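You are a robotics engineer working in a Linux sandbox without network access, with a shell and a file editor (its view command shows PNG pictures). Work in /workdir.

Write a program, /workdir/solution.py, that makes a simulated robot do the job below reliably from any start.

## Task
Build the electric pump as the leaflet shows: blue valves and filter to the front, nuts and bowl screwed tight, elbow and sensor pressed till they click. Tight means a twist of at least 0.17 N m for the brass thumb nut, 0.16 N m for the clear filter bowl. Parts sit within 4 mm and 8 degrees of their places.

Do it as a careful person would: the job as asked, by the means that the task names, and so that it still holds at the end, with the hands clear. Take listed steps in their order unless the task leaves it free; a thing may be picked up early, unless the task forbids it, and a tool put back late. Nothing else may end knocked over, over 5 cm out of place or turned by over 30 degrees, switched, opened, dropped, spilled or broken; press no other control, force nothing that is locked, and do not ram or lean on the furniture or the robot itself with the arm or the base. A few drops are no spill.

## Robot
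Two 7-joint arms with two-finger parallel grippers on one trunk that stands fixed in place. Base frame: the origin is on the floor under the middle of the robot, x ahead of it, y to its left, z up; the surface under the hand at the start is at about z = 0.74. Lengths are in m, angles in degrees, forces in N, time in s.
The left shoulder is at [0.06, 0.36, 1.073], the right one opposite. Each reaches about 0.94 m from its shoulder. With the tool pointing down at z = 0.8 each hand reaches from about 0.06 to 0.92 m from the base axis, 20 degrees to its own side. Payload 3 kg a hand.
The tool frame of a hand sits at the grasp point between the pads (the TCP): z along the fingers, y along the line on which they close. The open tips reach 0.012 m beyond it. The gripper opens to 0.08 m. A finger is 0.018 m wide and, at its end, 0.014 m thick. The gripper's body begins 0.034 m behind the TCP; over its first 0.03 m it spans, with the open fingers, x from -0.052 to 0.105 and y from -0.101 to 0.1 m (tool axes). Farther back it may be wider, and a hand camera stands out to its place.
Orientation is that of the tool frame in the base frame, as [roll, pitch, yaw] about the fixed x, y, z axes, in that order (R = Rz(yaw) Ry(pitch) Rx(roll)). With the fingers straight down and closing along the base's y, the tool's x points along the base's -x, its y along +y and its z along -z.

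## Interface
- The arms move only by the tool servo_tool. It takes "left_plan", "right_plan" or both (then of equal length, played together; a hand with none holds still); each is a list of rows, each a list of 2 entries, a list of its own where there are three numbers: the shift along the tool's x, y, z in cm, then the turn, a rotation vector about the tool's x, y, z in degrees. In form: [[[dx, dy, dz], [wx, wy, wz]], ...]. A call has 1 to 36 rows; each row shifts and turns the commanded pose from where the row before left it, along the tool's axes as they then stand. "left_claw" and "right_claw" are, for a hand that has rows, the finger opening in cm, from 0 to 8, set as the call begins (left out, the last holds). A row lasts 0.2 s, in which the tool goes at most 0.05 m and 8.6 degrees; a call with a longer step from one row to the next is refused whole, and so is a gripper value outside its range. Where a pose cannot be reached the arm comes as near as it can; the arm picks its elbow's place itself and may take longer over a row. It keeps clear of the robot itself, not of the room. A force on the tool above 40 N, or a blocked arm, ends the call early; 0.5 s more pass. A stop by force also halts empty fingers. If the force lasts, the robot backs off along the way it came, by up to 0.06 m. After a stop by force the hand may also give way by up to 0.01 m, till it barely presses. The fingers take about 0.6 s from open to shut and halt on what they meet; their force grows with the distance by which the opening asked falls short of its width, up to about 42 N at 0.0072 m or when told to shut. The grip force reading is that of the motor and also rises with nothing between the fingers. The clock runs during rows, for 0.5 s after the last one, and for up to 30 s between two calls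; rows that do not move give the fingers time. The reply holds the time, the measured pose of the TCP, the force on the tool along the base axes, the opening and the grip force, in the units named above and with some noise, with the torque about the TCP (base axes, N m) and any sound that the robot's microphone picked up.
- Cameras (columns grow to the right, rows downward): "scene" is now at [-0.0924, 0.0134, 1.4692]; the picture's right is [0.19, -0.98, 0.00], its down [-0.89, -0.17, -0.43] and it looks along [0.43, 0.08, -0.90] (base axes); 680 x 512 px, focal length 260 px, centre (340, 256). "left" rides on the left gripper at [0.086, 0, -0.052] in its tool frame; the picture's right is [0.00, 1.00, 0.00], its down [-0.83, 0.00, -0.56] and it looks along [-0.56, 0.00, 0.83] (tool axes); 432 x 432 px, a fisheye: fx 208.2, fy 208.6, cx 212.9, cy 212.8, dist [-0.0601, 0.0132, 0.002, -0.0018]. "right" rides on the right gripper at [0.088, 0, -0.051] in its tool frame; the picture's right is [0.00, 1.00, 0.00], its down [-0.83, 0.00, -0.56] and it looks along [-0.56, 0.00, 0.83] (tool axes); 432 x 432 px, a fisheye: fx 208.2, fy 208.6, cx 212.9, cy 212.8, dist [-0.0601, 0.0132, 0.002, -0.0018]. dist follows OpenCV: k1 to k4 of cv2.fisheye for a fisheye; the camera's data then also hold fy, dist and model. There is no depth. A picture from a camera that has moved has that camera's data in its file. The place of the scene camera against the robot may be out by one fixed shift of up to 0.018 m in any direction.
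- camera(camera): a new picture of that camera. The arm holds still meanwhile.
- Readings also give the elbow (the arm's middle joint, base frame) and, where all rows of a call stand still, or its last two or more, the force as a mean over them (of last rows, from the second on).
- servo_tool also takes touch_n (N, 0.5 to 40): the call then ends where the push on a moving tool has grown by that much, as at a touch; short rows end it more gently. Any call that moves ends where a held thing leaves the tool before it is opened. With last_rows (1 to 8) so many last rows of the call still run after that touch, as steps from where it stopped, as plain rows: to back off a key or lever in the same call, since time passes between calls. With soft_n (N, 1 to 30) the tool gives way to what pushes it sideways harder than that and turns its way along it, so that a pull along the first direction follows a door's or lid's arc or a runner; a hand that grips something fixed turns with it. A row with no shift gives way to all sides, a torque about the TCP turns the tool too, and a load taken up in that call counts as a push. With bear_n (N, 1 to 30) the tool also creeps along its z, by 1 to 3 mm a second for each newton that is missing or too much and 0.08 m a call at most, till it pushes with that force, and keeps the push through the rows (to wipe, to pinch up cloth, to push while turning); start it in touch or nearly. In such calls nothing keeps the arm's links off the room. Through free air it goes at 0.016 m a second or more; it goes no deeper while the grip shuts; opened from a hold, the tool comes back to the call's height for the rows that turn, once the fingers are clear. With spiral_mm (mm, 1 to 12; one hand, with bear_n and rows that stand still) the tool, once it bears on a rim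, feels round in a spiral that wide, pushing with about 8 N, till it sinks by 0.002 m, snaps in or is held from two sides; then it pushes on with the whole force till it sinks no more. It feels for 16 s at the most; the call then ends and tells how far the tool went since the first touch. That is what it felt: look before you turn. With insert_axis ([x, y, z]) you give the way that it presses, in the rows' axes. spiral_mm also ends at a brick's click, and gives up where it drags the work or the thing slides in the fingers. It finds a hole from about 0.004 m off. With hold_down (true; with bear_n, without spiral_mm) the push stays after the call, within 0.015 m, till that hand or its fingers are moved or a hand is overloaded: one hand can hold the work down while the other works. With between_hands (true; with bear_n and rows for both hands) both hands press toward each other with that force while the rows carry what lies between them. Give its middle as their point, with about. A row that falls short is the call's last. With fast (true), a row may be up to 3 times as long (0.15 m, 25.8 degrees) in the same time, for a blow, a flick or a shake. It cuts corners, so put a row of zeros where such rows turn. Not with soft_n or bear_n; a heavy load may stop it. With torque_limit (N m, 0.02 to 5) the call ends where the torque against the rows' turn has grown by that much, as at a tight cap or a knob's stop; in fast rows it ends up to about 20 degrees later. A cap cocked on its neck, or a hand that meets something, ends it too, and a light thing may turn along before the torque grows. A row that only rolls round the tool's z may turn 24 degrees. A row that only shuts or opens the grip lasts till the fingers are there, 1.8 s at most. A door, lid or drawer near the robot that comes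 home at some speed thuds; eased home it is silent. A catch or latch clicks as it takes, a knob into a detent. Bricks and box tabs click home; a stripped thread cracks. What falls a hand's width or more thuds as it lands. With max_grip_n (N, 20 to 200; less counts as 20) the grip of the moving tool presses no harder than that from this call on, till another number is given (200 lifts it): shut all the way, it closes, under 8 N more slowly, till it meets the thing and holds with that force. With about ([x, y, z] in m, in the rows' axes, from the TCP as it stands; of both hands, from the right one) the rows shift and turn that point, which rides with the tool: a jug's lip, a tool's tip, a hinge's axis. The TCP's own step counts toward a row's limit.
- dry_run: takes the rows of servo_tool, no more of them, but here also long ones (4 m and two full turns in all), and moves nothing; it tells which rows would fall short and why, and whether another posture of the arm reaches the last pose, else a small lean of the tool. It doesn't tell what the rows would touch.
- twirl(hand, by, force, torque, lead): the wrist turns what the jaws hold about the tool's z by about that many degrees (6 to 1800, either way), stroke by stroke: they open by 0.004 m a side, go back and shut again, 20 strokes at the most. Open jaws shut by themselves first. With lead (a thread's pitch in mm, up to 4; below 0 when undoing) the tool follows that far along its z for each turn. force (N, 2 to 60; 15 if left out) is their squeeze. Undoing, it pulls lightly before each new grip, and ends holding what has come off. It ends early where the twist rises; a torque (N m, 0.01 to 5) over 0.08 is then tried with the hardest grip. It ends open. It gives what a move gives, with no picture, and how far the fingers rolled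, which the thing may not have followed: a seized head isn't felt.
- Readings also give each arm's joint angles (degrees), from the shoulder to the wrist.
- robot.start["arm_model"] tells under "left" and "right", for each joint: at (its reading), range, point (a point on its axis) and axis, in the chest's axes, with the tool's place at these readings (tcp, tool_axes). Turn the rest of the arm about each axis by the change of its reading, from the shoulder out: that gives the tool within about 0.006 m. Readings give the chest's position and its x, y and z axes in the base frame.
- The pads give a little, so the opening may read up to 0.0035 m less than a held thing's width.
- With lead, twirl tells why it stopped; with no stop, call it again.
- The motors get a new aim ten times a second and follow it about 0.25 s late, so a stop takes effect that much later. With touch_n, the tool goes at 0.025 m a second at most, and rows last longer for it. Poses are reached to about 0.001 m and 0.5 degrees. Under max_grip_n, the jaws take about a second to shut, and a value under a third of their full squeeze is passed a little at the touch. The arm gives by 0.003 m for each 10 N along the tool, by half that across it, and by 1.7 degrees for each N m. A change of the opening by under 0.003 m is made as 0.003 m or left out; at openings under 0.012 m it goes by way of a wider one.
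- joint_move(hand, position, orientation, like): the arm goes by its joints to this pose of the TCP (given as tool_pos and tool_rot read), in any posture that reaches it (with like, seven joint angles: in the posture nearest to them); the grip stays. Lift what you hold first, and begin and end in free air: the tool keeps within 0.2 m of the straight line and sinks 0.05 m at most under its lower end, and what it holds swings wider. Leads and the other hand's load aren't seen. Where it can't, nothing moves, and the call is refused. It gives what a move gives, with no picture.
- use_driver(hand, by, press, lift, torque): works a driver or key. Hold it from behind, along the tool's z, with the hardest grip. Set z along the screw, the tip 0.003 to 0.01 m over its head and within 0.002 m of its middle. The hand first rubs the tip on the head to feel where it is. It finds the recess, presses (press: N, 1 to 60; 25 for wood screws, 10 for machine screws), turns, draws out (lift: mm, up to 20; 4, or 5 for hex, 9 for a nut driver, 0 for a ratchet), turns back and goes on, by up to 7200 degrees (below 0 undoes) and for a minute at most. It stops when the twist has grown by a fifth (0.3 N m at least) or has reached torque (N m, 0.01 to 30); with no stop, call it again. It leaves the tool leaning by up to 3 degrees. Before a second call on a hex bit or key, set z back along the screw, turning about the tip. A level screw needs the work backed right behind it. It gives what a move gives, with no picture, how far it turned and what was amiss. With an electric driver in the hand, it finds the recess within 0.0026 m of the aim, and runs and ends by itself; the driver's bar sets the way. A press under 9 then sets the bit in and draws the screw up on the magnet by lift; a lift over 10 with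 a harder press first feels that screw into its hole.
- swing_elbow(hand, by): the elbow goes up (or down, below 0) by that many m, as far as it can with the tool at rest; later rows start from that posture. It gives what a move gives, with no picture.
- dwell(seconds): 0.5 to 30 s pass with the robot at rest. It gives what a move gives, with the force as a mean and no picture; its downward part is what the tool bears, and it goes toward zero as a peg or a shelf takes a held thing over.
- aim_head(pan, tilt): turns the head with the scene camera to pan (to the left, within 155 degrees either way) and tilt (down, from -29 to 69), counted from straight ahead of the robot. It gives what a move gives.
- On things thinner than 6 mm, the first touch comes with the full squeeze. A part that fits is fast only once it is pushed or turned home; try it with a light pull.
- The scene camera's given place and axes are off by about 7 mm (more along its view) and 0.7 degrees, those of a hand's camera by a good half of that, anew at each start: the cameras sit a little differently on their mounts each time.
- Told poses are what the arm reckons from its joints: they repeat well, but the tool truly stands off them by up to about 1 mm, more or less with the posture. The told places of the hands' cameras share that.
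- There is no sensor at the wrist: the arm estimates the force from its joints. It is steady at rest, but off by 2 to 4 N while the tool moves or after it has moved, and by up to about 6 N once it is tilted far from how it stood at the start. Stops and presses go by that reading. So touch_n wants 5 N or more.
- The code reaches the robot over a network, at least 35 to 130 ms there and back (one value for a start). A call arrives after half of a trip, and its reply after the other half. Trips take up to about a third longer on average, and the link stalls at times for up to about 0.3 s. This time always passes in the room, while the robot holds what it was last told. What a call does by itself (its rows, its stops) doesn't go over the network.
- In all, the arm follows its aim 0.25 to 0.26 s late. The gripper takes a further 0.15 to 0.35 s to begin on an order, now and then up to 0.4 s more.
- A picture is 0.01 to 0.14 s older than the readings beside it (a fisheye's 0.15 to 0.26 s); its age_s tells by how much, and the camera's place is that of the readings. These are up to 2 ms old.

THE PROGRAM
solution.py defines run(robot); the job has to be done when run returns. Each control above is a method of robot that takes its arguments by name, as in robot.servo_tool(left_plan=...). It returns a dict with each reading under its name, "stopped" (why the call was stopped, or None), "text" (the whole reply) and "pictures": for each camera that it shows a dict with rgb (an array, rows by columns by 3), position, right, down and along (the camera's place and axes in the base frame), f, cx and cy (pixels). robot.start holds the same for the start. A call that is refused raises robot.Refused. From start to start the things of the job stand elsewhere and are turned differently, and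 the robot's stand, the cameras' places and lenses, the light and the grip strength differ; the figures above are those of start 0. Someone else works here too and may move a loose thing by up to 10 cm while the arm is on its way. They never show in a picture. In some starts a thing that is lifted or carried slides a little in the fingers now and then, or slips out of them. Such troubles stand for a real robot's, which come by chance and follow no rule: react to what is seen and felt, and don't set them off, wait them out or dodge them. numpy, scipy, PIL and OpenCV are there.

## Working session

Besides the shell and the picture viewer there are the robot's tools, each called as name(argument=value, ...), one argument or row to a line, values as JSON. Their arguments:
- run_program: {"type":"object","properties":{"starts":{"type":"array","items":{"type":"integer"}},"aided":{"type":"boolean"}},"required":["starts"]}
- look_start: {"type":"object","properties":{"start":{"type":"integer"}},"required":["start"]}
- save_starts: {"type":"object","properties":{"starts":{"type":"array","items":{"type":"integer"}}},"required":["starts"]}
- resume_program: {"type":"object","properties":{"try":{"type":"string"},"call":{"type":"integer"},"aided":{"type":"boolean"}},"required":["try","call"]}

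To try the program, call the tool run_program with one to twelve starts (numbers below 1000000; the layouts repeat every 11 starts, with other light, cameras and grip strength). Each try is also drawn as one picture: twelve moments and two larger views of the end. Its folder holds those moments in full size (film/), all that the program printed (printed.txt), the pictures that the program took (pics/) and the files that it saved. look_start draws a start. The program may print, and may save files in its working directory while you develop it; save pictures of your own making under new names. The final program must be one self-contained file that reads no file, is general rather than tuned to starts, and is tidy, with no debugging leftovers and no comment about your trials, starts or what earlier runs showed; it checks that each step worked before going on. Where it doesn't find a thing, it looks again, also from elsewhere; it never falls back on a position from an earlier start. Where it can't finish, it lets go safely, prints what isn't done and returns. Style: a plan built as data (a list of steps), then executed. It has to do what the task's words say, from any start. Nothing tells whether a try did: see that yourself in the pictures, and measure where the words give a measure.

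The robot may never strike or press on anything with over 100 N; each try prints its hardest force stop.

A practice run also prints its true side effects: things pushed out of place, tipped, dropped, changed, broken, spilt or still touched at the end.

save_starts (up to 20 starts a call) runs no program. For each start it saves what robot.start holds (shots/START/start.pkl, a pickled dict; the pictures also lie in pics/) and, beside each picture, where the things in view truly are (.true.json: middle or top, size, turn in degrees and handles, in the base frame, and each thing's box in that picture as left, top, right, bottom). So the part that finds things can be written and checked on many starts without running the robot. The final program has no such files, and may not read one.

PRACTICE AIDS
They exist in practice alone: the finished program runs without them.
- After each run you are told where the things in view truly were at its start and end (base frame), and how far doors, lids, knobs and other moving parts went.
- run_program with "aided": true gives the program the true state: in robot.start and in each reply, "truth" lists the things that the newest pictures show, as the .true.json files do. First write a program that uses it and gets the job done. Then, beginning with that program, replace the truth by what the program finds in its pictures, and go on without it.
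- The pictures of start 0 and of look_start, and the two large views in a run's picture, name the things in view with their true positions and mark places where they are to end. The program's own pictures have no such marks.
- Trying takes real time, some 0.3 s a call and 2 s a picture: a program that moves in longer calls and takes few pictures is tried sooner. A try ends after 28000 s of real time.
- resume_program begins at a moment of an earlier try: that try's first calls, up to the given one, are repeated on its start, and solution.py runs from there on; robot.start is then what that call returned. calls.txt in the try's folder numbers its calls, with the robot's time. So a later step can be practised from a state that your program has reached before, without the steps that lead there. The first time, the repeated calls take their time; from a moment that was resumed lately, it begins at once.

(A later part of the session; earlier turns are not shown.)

```bash
cd /workdir; mkdir -p dev; cat > dev/base.py <<'EOF'
import numpy as np, cv2, pickle, json
from scipy.spatial.transform import Rotation as Rot

def rpy(a): return Rot.from_euler('xyz', a, degrees=True).as_matrix()
def down(yaw=0.0):
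    return Rot.from_euler('z', yaw, degrees=True).as_matrix() @ np.diag([-1.0, 1.0, -1.0])
def rot(axis, deg):
    a = np.array(axis, float); return Rot.from_rotvec(a/np.linalg.norm(a)*np.radians(deg)).as_matrix()

class Ex:
    def __init__(s, robot):
        s.r = robot; s.last = robot.start; s.n = 0
    def pose(s, h):
        return np.array(s.last[h+'_tool_pos']), rpy(s.last[h+'_tool_rot'])
    def rows(s, p0, R0, p1, R1, step=0.04, turn=8.0):
        rv = Rot.from_matrix(R0.T @ R1).as_rotvec()
        n = int(max(1, np.ceil(np.linalg.norm(p1-p0)/step), np.ceil(np.degrees(np.linalg.norm(rv))/turn)))
        out = []; R = R0
        for i in range(n):
            out.append([list(map(float, R.T @ (p1-p0)/n*100)), list(map(float, np.degrees(rv)/n))])
            R = R @ Rot.from_rotvec(rv/n).as_matrix()
        return out
    def go(s, h, p, R=None, claw=None, step=0.04, **kw):
        p0, R0 = s.pose(h)
        if R is None: R = R0
        rows = s.rows(p0, R0, np.array(p, float), R, step)
        for i in range(0, len(rows), 36):
            a = {h+'_plan': rows[i:i+36]}
            if claw is not None: a[h+'_claw'] = claw*100
            s.last = s.r.servo_tool(**a, **kw)
            if s.last['stopped']: print('STOP', s.last['stopped']); break
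        q, Q = s.pose(h)
        print(h, 'at', q.round(4), 'err', ((q-p)*1000).round(1), round(np.degrees(Rot.from_matrix(Q.T@R).magnitude()),2), s.last[h+'_joint angles'], 'pics', list((s.last.get('pictures') or {}).keys()))
        return s.last
    def shot(s, cam, name):
        r = s.r.camera(camera=cam)
        pickle.dump(r, open(name+'.pkl', 'wb'))
        return r
    def cam_to(s, h, c, Rt):
        s.go(h, np.array(c) - Rt @ np.array([0.087, 0, -0.052]), Rt)
EOF
cat dev/base.py > solution.py; cat >> solution.py <<'EOF'

def run(robot):
    e = Ex(robot)
    print(robot.start.get('truth'))
    print([m for m in dir(robot) if not m.startswith('_')])
    # camera looks along tool z tilted 34 deg to -x; want to look at the leaflet
    R = rot([0,1,0], -20) @ down(0)
    e.cam_to('left', [0.45, 0.40, 1.12], R)
    print(e.last['text'])
    r = e.shot('left', 'a0'); print(r['text'], r.keys())
    R = rot([0,1,0], -25) @ down(0)
    e.cam_to('left', [0.42, 0.40, 1.02], R); e.shot('left', 'a1')
    e.go('left', [0.5, 0.3, 1.1], down(0))
    r=robot.aim_head(pan=25, tilt=42); print(r['text'])
    e.shot('scene','s0')
EOF
```

```text
(no output)
```

View /workdir/runs/002_start1/pics/000_scene.png

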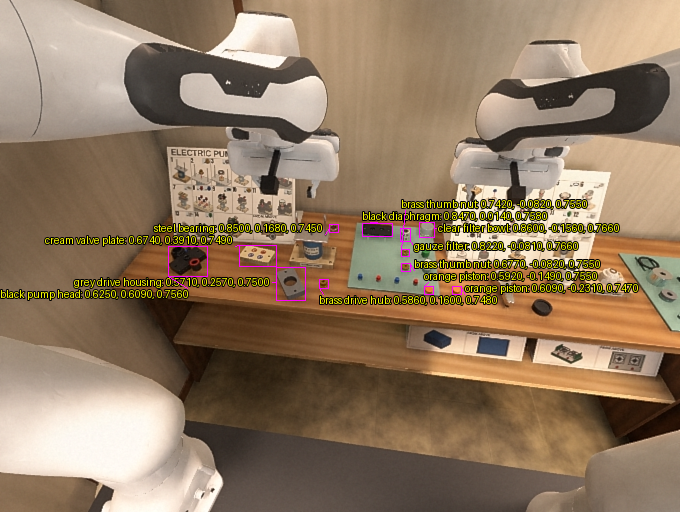

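run_program(
  starts=[0],
  aided=true,
)

```text
start 0: the program ran to its end; ended at 7 s after 7 calls; force stops 0; side effects: none; picture: runs/003_start0/film.png
truly, at the start (base frame, m): brass drive hub middle [0.642, 0.124, 0.748], turned -164.0 degrees; steel bearing middle [0.321, 0.017, 0.745], turned 134.0 degrees; grey drive housing middle [0.379, 0.153, 0.75], turned 95.0 degrees; black diaphragm middle [0.609, -0.03, 0.758], turned -90.0 degrees; orange piston middle [0.699, -0.171, 0.747], turned -136.0 degrees; orange piston middle [0.546, -0.106, 0.755], turned -2.0 degrees; cream valve plate middle [0.403, 0.329, 0.749], turned 86.0 degrees; blue inlet valve middle [0.387, 0.033, 0.755], turned -26.0 degrees; blue inlet valve middle [0.379, -0.1, 0.758], turned -90.0 degrees; red outlet valve middle [0.379, -0.045, 0.758], turned -90.0 degrees; red outlet valve middle [0.379, -0.155, 0.758], turned -90.0 degrees; black pump head middle [0.43, 0.482, 0.756], turned 70.0 degrees; gauze filter middle [0.584, -0.125, 0.766], turned -90.0 degrees; brass thumb nut middle [0.439, -0.125, 0.755], turned -90.0 degrees; brass thumb nut middle [0.504, -0.125, 0.755], turned -90.0 degrees; clear filter bowl middle [0.557, -0.181, 0.766], turned -16.0 degrees
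truly, at the end (base frame, m): brass drive hub middle [0.642, 0.124, 0.748], turned -164.0 degrees; steel bearing middle [0.321, 0.017, 0.745], turned 134.0 degrees; grey drive housing middle [0.379, 0.153, 0.75], turned 95.0 degrees; black diaphragm middle [0.609, -0.03, 0.758], turned -90.0 degrees; orange piston middle [0.699, -0.171, 0.747], turned -136.0 degrees; orange piston middle [0.546, -0.106, 0.755], turned -2.0 degrees; cream valve plate middle [0.403, 0.329, 0.749], turned 86.0 degrees; blue inlet valve middle [0.387, 0.033, 0.755], turned -26.0 degrees; blue inlet valve middle [0.379, -0.1, 0.758], turned -90.0 degrees; red outlet valve middle [0.379, -0.045, 0.758], turned -90.0 degrees; red outlet valve middle [0.379, -0.155, 0.758], turned -90.0 degrees; black pump head middle [0.43, 0.482, 0.756], turned 70.0 degrees; gauze filter middle [0.584, -0.125, 0.766], turned -90.0 degrees; brass thumb nut middle [0.439, -0.125, 0.755], turned -90.0 degrees; brass thumb nut middle [0.504, -0.125, 0.755], turned -90.0 degrees; clear filter bowl middle [0.557, -0.181, 0.766], turned -16.0 degrees
.125, 0.766], 'size': [0.025, 0.025, 0.036], 'yaw': -90.0, 'tilt': 0, 'foot_top_z': [0.748, 0.784]}, {'name': 'brass thumb nut', 'centre': [0.439, -0.125, 0.755], 'size': [0.025, 0.025, 0.015], 'yaw': -90.0, 'tilt': 0, 'foot_top_z': [0.748, 0.763]}, {'name': 'brass thumb nut', 'centre': [0.504, -0.125, 0.755], 'size': [0.025, 0.025, 0.015], 'yaw': -90.0, 'tilt': 0, 'foot_top_z': [0.748, 0.763]}, {'name': 'clear filter bowl', 'centre': [0.557, -0.181, 0.766], 'size': [0.043, 0.043, 0.036], 'yaw': -16.0, 'tilt': 0, 'foot_top_z': [0.748, 0.784]}]
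['Refused', 'start']
left at [0.5507 0.3992 1.1003] err [ 1.2 -0.8 -0.6] 0.3 [5.5, -20.3, -10.1, 141.9, -3.0, 38.3, -2.8] pics []
t: 2.5
left_tool_pos: [0.5507, 0.3992, 1.1003]
left_tool_rot: [179.9, 19.9, 179.7]
left_wrist_force: [-1.9, 2.4, -1.1]
left_wrist_torque: [-0.3, -0.24, -0.03]
left_width: 0.08
left_gripper_force: 0.1
left_joint angles: [5.5, -20.3, -10.1, 141.9, -3.0, 38.3, -2.8]
left_elbow: [0.0281, 0.3781, 1.398]
right_tool_pos: [0.4618, -0.2653, 1.1548]
right_tool_rot: [-180.0, 0.0, -180.0]
right_wrist_force: [0.1, 0.3, -0.2]
right_wrist_torque: [-0.05, -0.04, 0.06]
right_width: 0.08
right_gripper_force: 0.0
right_joint angles: [6.2, -26.6, 6.0, 133.0, 2.8, 73.5, 10.7]
right_elbow: [-0.0079, -0.3589, 1.3919]
left joints allow a turn about the tool's z of: [250.0, -130.0]
chest position: [-0.0, 0.0003, 1.0731]
chest axes: [[1.0, 0.0, 0.0001], [0.0, 1.0, 0.0], [-0.0001, 0.0, 1.0]]
head pan, tilt: [10.7, 64.3]
taken dict_keys(['stopped', 'text', 'taken', 'truth', 'pictures'])
left at [0.5204 0.4013 1.0103] err [-0.4  1.3  0.7] 0.34 [5.4, -17.9, -11.7, 157.0, -2.5, 15.8, -4.1] pics []
left at [0.4993 0.299  1.0996] err [-0.7 -1.  -0.4] 0.5 [8.8, -19.4, -0.6, 135.1, -0.7, 64.1, 8.5] pics []
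t: 7.3
left_tool_pos: [0.4994, 0.2988, 1.0991]
left_tool_rot: [179.7, 0.1, 179.9]
left_wrist_force: [-0.1, 3.2, -1.2]
left_wrist_torque: [-0.36, 0.06, 0.13]
left_width: 0.08
left_gripper_force: 0.1
left_joint angles: [8.8, -19.3, -0.7, 135.1, -0.6, 64.1, 8.3]
left_elbow: [0.0342, 0.3649, 1.3989]
right_tool_pos: [0.4618, -0.2655, 1.1548]
right_tool_rot: [-180.0, 0.0, -180.0]
right_wrist_force: [0.9, -1.5, 0.2]
right_wrist_torque: [0.08, 0.1, -0.01]
right_width: 0.08
right_gripper_force: 0.1
right_joint angles: [6.2, -26.6, 6.0, 133.0, 2.8, 73.5, 10.7]
right_elbow: [-0.0092, -0.3592, 1.3919]
chest position: [0.0001, 0.0003, 1.0731]
chest axes: [[1.0, 0.0, 0.0], [0.0, 1.0, 0.0], [0.0, 0.0, 1.0]]
head pan, tilt: [24.9, 42.0]
```

```bash
cd /workdir; ls -R runs/003_start0 | head -50; cat runs/003_start0/calls.txt; python3 -c "
import pickle,cv2,numpy as np,glob
for n in ['a0','a1']:
    f=glob.glob(f'runs/003_start0/**/{n}.pkl',recursive=True)[0]
    r=pickle.load(open(f,'rb'))
    im=r['pictures']['left']['rgb'][::-1,::-1,::-1]
    cv2.imwrite(f'pics/{n}.png',cv2.resize(im,None,fx=3,fy=3,interpolation=cv2.INTER_CUBIC))
"
```

```text
runs/003_start0:
a0.pkl
a1.pkl
calls.txt
film
film.png
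pics
printed.txt
s0.pkl
solution.py

runs/003_start0/film:
00_0s.png
01_0s.png
02_6s.png
03_6s.png
04_6s.png
05_6s.png
06_7s.png
07_7s.png
08_7s.png
09_7s.png
10_7s.png
11_7s.png

runs/003_start0/pics:
000_left.json
000_left.png
000_right.json
000_right.png
000_scene.json
000_scene.png
002_left.json
002_left.png
004_left.json
004_left.png
008_scene.json
008_scene.png
1 2.5 s servo_tool
2 2.6 s camera
3 4.5 s servo_tool
4 4.6 s camera
5 6.0 s servo_tool
6 7.3 s aim_head
7 7.4 s camera
```

View /workdir/pics/a1.png

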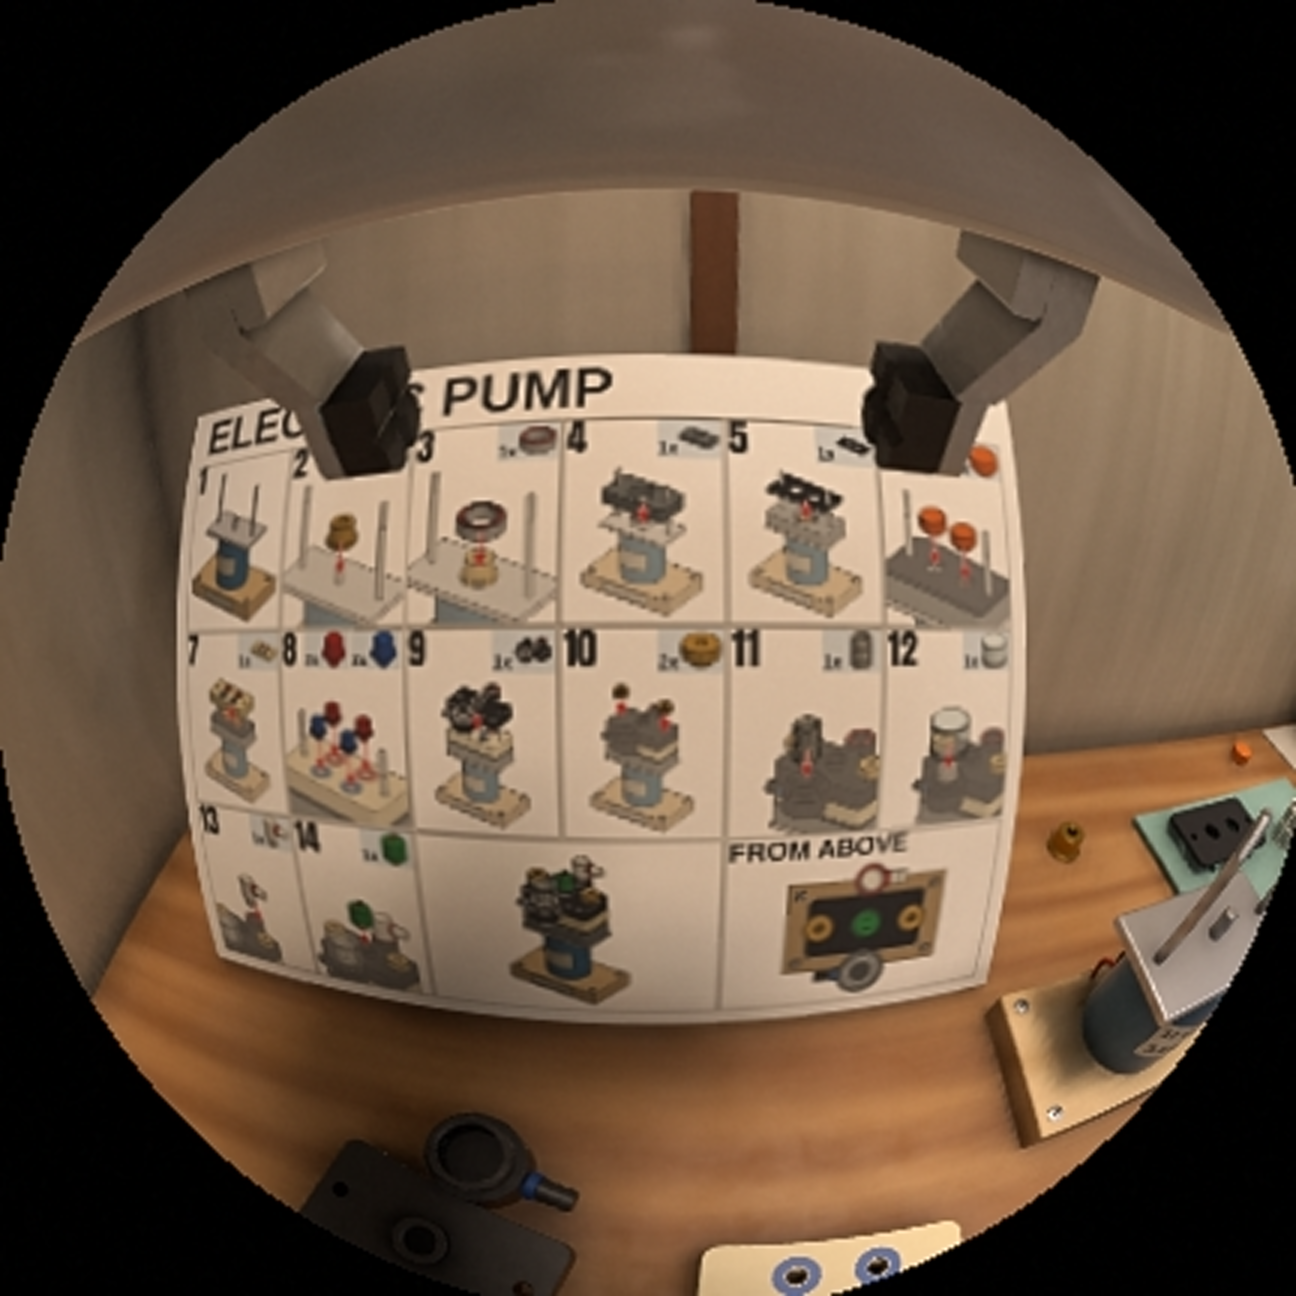

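```bash
cd /workdir; cat > dev/cam.py <<'EOF'
import numpy as np, cv2, pickle, glob, json
class Cam:
    def __init__(s, p):
        s.rgb = p['rgb']; s.c = np.array(p['position'], float)
        R = np.array([p['right'], p['down'], p['along']], float).T
        U,_,V = np.linalg.svd(R); s.R = U@V
        s.fx = p['f']; s.fy = p.get('fy', p['f']); s.cx = p['cx']; s.cy = p['cy']
        s.k = np.array(p['dist']) if p.get('model') == 'fisheye' else None
    def proj(s, P):
        q = (np.asarray(P, float) - s.c) @ s.R
        if s.k is None:
            return np.stack([s.fx*q[...,0]/q[...,2]+s.cx, s.fy*q[...,1]/q[...,2]+s.cy], -1)
        r = np.hypot(q[...,0], q[...,1]) + 1e-12
        t = np.arctan2(r, q[...,2]); t2 = t*t
        d = t*(1+t2*(s.k[0]+t2*(s.k[1]+t2*(s.k[2]+t2*s.k[3]))))
        return np.stack([s.fx*d*q[...,0]/r+s.cx, s.fy*d*q[...,1]/r+s.cy], -1)
    def ray(s, uv):
        uv = np.asarray(uv, float)
        x = (uv[...,0]-s.cx)/s.fx; y = (uv[...,1]-s.cy)/s.fy
        if s.k is None:
            v = np.stack([x,y,np.ones_like(x)],-1); v/=np.linalg.norm(v,axis=-1,keepdims=True)
        else:
            d = np.hypot(x,y)+1e-12; t = d.copy()
            for _ in range(10):
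                t2=t*t; t = d/(1+t2*(s.k[0]+t2*(s.k[1]+t2*(s.k[2]+t2*s.k[3]))))
            v = np.stack([np.sin(t)*x/d, np.sin(t)*y/d, np.cos(t)],-1)
        return v @ s.R.T
    def onz(s, uv, z):
        v = s.ray(uv); return s.c + v*((z-s.c[2])/v[...,2])[...,None]
    def plane(s, o, a, b, w, h, res):
        i,j = np.meshgrid((np.arange(w)-w/2+.5)*res,(np.arange(h)-h/2+.5)*res)
        P = np.array(o)+i[...,None]*np.array(a)+j[...,None]*np.array(b)
        uv = s.proj(P).astype(np.float32)
        return cv2.remap(s.rgb, uv[...,0], uv[...,1], cv2.INTER_CUBIC)
    def view(s, target, size, n=600, up=(0,0,1)):
        """virtual pinhole view at target, covering size metres"""
        t = np.array(target,float); d = t-s.c; d/=np.linalg.norm(d)
        a = np.cross(d, up)
        if np.linalg.norm(a)<0.2: a=np.cross(d,(1,0,0))
        a/=np.linalg.norm(a); b=np.cross(d,a)
        return s.plane(t,a,b,n,n,size/n)
def tri(cams, uvs):
    A=np.zeros((3,3)); b=np.zeros(3)
    for c,uv in zip(cams,uvs):
        v=c.ray(uv); M=np.eye(3)-np.outer(v,v); A+=M; b+=M@c.c
    P=np.linalg.solve(A,b)
    return P, [np.round(c.proj(P)-uv,1) for c,uv in zip(cams,uvs)]
def load(run, name):
    r = pickle.load(open(f'{run}/{name}.pkl','rb'))
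    return Cam(list(r['pictures'].values())[0])
def save(name, rgb): cv2.imwrite(f'/workdir/pics/{name}.png', np.ascontiguousarray(rgb[...,::-1]))
def grid(ims, cols):
    ims=list(ims)
    while len(ims)%cols: ims.append(np.zeros_like(ims[0]))
    return np.vstack([np.hstack(ims[i:i+cols]) for i in range(0,len(ims),cols)])
EOF
cd dev; python3 -c "
from cam import *
c=load('../runs/003_start0','a1')
f=lambda x,y:(431-(x-1)/3,431-(y-1)/3)
BL=c.onz(f(220,957),0.742);BR=c.onz(f(988,982),0.742);print(BL,BR)
u=(BR-BL)/np.linalg.norm(BR-BL)
for p,B in ((f(198,416),BL),(f(1005,400),BR)):
    v=c.ray(p); t=(B-c.c)@u/(v@u); print(c.c+t*v)
print(c.onz(f(1000,995),0.755),c.onz(f(1035,1120),0.755))
"
```

```text
[0.54750244 0.65250229 0.742     ] [0.55208205 0.22423657 0.742     ]
[0.69866371 0.65411871 1.00771867]
[0.70406534 0.22586179 1.0025117 ]
[0.53640562 0.22806013 0.755     ] [0.46088729 0.22984101 0.755     ]
```

```bash
cd /workdir; cat dev/base.py > solution.py; cat >> solution.py <<'EOF'

def run(robot):
    e = Ex(robot)
    off = np.array([0.15, 0, 0])
    R = rot([0,1,0], -26) @ down(0)
    n = np.array([-0.866, 0, 0.5]); up = np.array([0.5, 0, 0.866])
    k = 0
    e.cam_to('left', [0.5, 0.3, 1.12], R)
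    e.cam_to('left', [0.5, 0.44, 1.05], R); e.shot('left', 'far')
    for v, ys in ((0.215, (0.30, 0.44, 0.58)), (0.14, (0.58, 0.44, 0.30)), (0.075, (0.30, 0.44, 0.58))):
        for y in ys:
            c = np.array([0.55, y, 0.742]) + off + up*v + n*0.135
            e.cam_to('left', c, R); e.shot('left', 'L%d' % k); k += 1
    e.go('left', [0.55, 0.5, 1.0], down(0))
    e.go('left', [0.55, 0.35, 0.95], down(0))
    for i, (x, y, z) in enumerate([(0.60,0.602,0.85),(0.58,0.45,0.84),(0.61,0.29,0.84),(0.55,0.152,0.84),(0.5,0.085,0.82)]):
        e.go('left', [x, y, 0.9], down(0))
        e.go('left', [x+0.02, y, z-0.03], down(0)); e.shot('left', 'P%d' % i)
        e.go('left', [x, y, 0.9], down(0))
    e.go('left', [0.55, 0.152, 1.0], down(0))
    e.go('left', [0.70, 0.152, 1.0], down(0)); e.shot('left', 'B0')
    e.go('left', [0.62, 0.152, 0.97], down(0)); e.shot('left', 'B1')
    e.go('left', [0.5, 0.4, 1.05], down(0))
    e.go('right', [0.6, -0.1, 1.0], down(0))
    for i, (x, y) in enumerate([(0.55,-0.02),(0.55,-0.13),(0.6,-0.2),(0.68,-0.17),(0.78,-0.17),(0.78,-0.03)]):
        e.go('right', [x, y, 0.84], down(0)); e.shot('right', 'Q%d' % i)
EOF
```

```text
(no output)
```

run_program(
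  starts=[4],
  aided=true,
)

```text
start 4: the program ran to its end; ended at 62 s after 62 calls; force stops 1, the hardest at 40 N; side effects: none; picture: runs/004_start4/film.png
truly, at the start (base frame, m): brass drive hub middle [0.845, -0.149, 0.748], turned 114.0 degrees; steel bearing middle [0.551, 0.152, 0.745], turned -22.0 degrees; grey drive housing middle [0.592, 0.45, 0.75], turned 138.0 degrees; black diaphragm middle [0.759, -0.03, 0.758], turned -90.0 degrees; orange piston middle [0.607, -0.045, 0.755], turned -34.0 degrees; orange piston middle [0.482, 0.085, 0.747], turned 170.0 degrees; cream valve plate middle [0.619, 0.29, 0.749], turned -74.0 degrees; blue inlet valve middle [0.545, 0.015, 0.757], turned 24.0 degrees; blue inlet valve middle [0.529, -0.1, 0.758], turned -90.0 degrees; red outlet valve middle [0.529, -0.045, 0.758], turned -90.0 degrees; red outlet valve middle [0.529, -0.155, 0.758], turned -90.0 degrees; black pump head middle [0.61, 0.602, 0.756], turned 12.0 degrees; gauze filter middle [0.734, -0.125, 0.766], turned -90.0 degrees; brass thumb nut middle [0.589, -0.125, 0.755], turned -90.0 degrees; brass thumb nut middle [0.654, -0.125, 0.755], turned -90.0 degrees; clear filter bowl middle [0.759, -0.19, 0.766], turned -90.0 degrees
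truly, at the end (base frame, m): brass drive hub middle [0.845, -0.149, 0.748], turned 114.0 degrees; steel bearing middle [0.551, 0.152, 0.745], turned -22.0 degrees; grey drive housing middle [0.592, 0.45, 0.75], turned 138.0 degrees; black diaphragm middle [0.759, -0.03, 0.758], turned -90.0 degrees; orange piston middle [0.607, -0.045, 0.755], turned -34.0 degrees; orange piston middle [0.482, 0.085, 0.747], turned 170.0 degrees; cream valve plate middle [0.619, 0.29, 0.749], turned -74.0 degrees; blue inlet valve middle [0.545, 0.015, 0.757], turned 24.0 degrees; blue inlet valve middle [0.529, -0.1, 0.758], turned -90.0 degrees; red outlet valve middle [0.529, -0.045, 0.758], turned -90.0 degrees; red outlet valve middle [0.529, -0.155, 0.758], turned -90.0 degrees; black pump head middle [0.61, 0.602, 0.756], turned 12.0 degrees; gauze filter middle [0.734, -0.125, 0.766], turned -90.0 degrees; brass thumb nut middle [0.589, -0.125, 0.755], turned -90.0 degrees; brass thumb nut middle [0.654, -0.125, 0.755], turned -90.0 degrees; clear filter bowl middle [0.759, -0.19, 0.766], turned -90.0 degrees
6, 25.8, 3.8, 127.0, -3.6, 27.4, -7.0] pics []
left at [0.5799 0.4506 0.8999] err [-0.1  0.6 -0.1] 0.14 [-14.6, 11.7, 4.7, 131.7, -1.6, 36.8, -8.8] pics []
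left at [0.6101 0.2896 0.9001] err [ 0.1 -0.4  0.1] 0.25 [-2.7, 15.6, 9.9, 126.0, -3.9, 38.8, 10.1] pics []
STOP stopped in row 3 (left hand): the force on the tool passed its limit at 40 N (the readings are from after the stop); the commanded pose is now the measured one
left at [0.6238 0.2891 0.8357] err [-6.2 -0.9 25.7] 0.64 [-1.8, 25.1, 8.6, 123.3, -6.2, 31.9, 10.8] pics []
left at [0.6097 0.2892 0.9004] err [-0.3 -0.8  0.4] 0.24 [-2.2, 15.4, 9.5, 126.2, -4.3, 38.7, 10.4] pics []
left at [0.5502 0.1518 0.8998] err [ 0.2 -0.2 -0.2] 0.22 [8.3, 12.7, 14.6, 130.7, -5.5, 37.1, 27.1] pics []
left at [0.5703 0.152  0.8102] err [0.3 0.  0.2] 0.14 [10.2, 26.8, 11.1, 126.2, -10.5, 27.8, 29.5] pics []
left at [0.5499 0.1527 0.8998] err [-0.1  0.7 -0.2] 0.17 [8.3, 12.5, 14.5, 131.0, -5.0, 36.8, 26.5] pics []
left at [0.5003 0.0852 0.9002] err [0.3 0.2 0.2] 0.32 [14.1, 10.9, 17.6, 133.6, -5.7, 36.0, 35.7] pics []
left at [0.5188 0.0851 0.7907] err [-1.2  0.1  0.7] 0.37 [17.3, 28.0, 12.2, 128.7, -13.5, 24.8, 40.6] pics []
left at [0.5008 0.0848 0.8989] err [ 0.8 -0.2 -1.1] 0.3 [14.3, 11.1, 17.4, 133.6, -5.7, 35.7, 36.2] pics []
left at [0.5498 0.1512 1.001 ] err [-0.2 -0.8  1. ] 0.41 [8.6, 2.2, 14.5, 126.9, -0.7, 50.9, 23.2] pics []
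left at [0.7001 0.1523 0.9991] err [ 0.1  0.3 -0.9] 0.33 [8.3, 26.0, 11.5, 93.6, -5.7, 61.3, 21.5] pics []
left at [0.6193 0.1528 0.9698] err [-0.7  0.8 -0.2] 0.28 [8.4, 15.0, 12.6, 115.0, -4.3, 50.3, 23.5] pics []
left at [0.5015 0.3997 1.0505] err [ 1.5 -0.3  0.5] 0.3 [-4.7, -16.6, -0.5, 139.9, 0.2, 56.7, -5.4] pics []
right at [ 0.5993 -0.0994  1.0006] err [-0.7  0.6  0.6] 0.2 [14.0, 13.2, 12.5, 112.5, -3.6, 54.8, 28.3] pics []
right at [ 0.5502 -0.0205  0.8394] err [ 0.2 -0.5 -0.6] 0.14 [22.7, 28.5, 12.0, 117.0, -9.9, 35.5, 41.5] pics []
right at [ 0.55   -0.1296  0.8396] err [ 0.   0.4 -0.4] 0.32 [13.4, 21.4, 11.1, 129.1, -7.6, 29.8, 30.4] pics []
right at [ 0.5998 -0.1994  0.8408] err [-0.2  0.6  0.8] 0.22 [7.2, 23.9, 9.1, 124.3, -7.1, 32.3, 21.3] pics []
right at [ 0.6802 -0.1706  0.8393] err [ 0.2 -0.6 -0.7] 0.33 [9.3, 35.4, 8.2, 104.3, -7.6, 41.1, 21.8] pics []
right at [ 0.7801 -0.1708  0.8395] err [ 0.1 -0.8 -0.5] 0.51 [9.3, 51.5, 7.4, 74.9, -6.8, 54.1, 18.4] pics []
right at [ 0.78   -0.0298  0.8407] err [0.  0.2 0.7] 0.32 [20.7, 64.6, 7.6, 50.6, -7.3, 65.0, 27.0] pics []
```

```bash
cd /workdir/dev; python3 -c "
from cam import *
run='../runs/004_start4'
up=np.array([0.5,0,0.866])
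ims=[]
for k,(v,y) in enumerate([(0.215,0.30),(0.215,0.44),(0.215,0.58),(0.14,0.58),(0.14,0.44),(0.14,0.30),(0.075,0.30),(0.075,0.44),(0.075,0.58)]):
    c=load(run,'L%d'%k)
    o=np.array([0.70,y,0.742])+up*(v-0.01)
    ims.append(c.plane(o,(0,-1,0),-up,680,480,0.00026))
save('l1',grid([ims[2],ims[1],ims[0],ims[3]],2))
save('l2',grid([ims[4],ims[5],ims[8],ims[6]],2))
"
```

```text
(no output)
```

View /workdir/pics/l1.png

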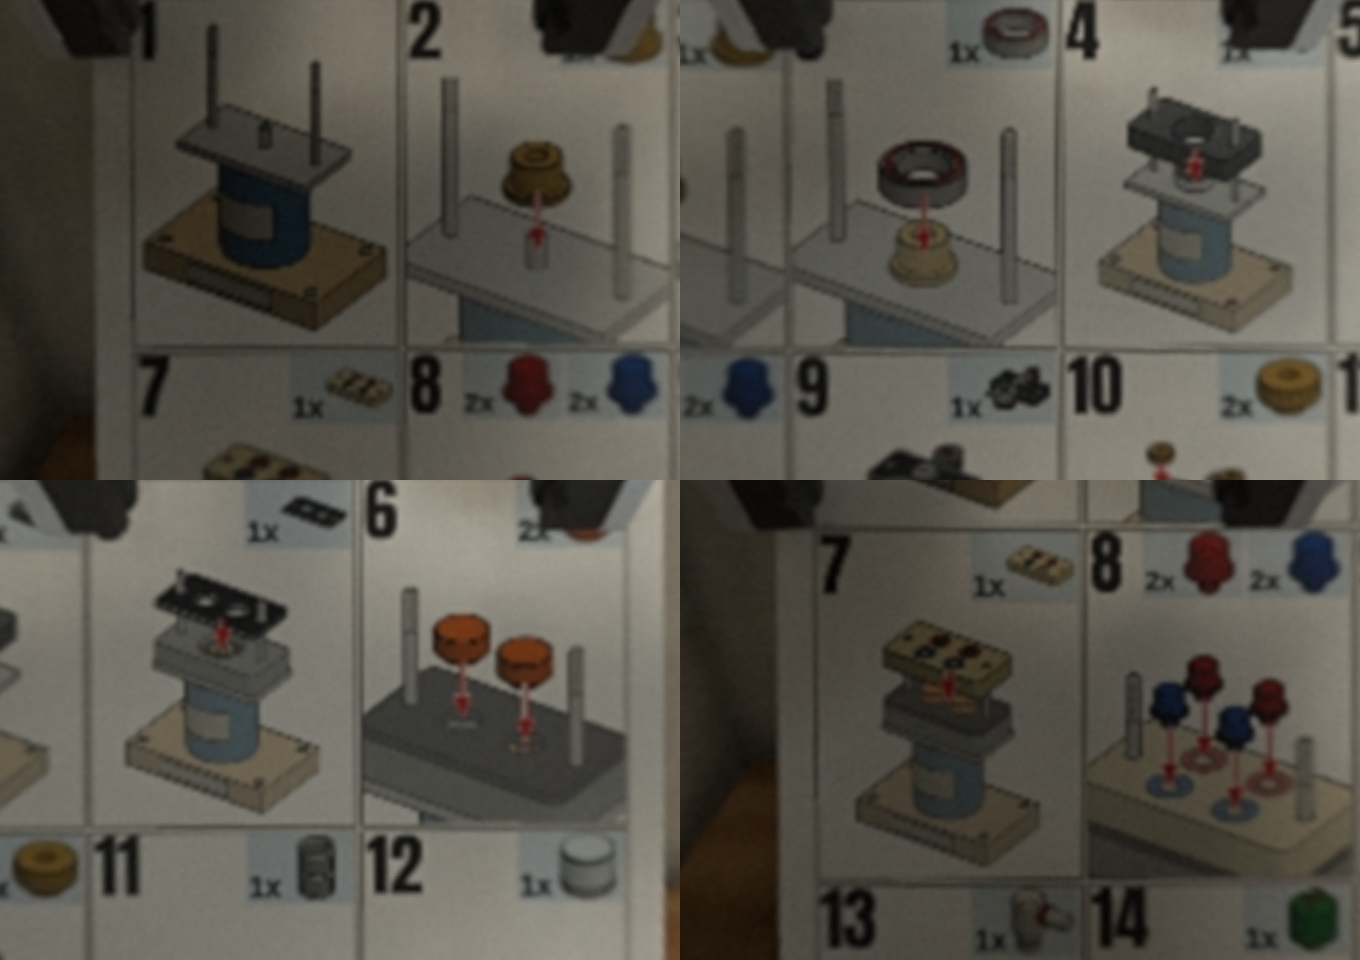

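View /workdir/pics/l2.png

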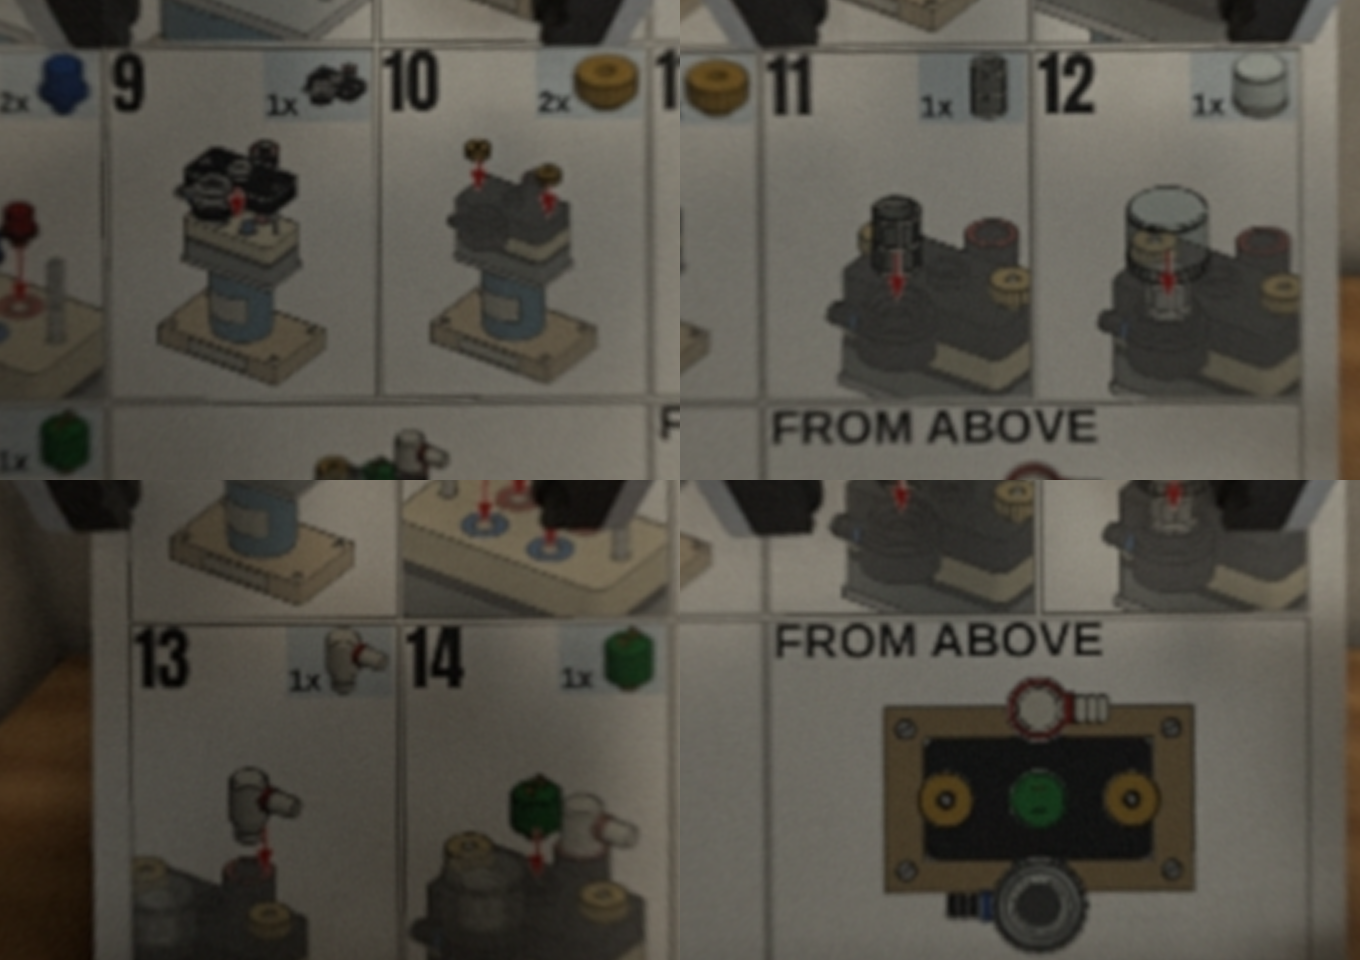

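```bash
cd /workdir/dev; python3 -c "
from cam import *
run='../runs/004_start4'
g=lambda im:(255*(im/255.)**0.7).astype(np.uint8)
ims=[g(cv2.resize(load(run,n).rgb[::-1,::-1],None,fx=1.5,fy=1.5,interpolation=cv2.INTER_CUBIC))[180:] for n in ['P0','P1','P2','P3','P4','B1']]
save('p1',grid(ims,2))
ims=[g(cv2.resize(load(run,n).rgb[::-1,::-1],None,fx=1.5,fy=1.5,interpolation=cv2.INTER_CUBIC))[180:] for n in ['Q0','Q1','Q2','Q3','Q4','Q5']]
save('p2',grid(ims,2))
"
```

```text
(no output)
```

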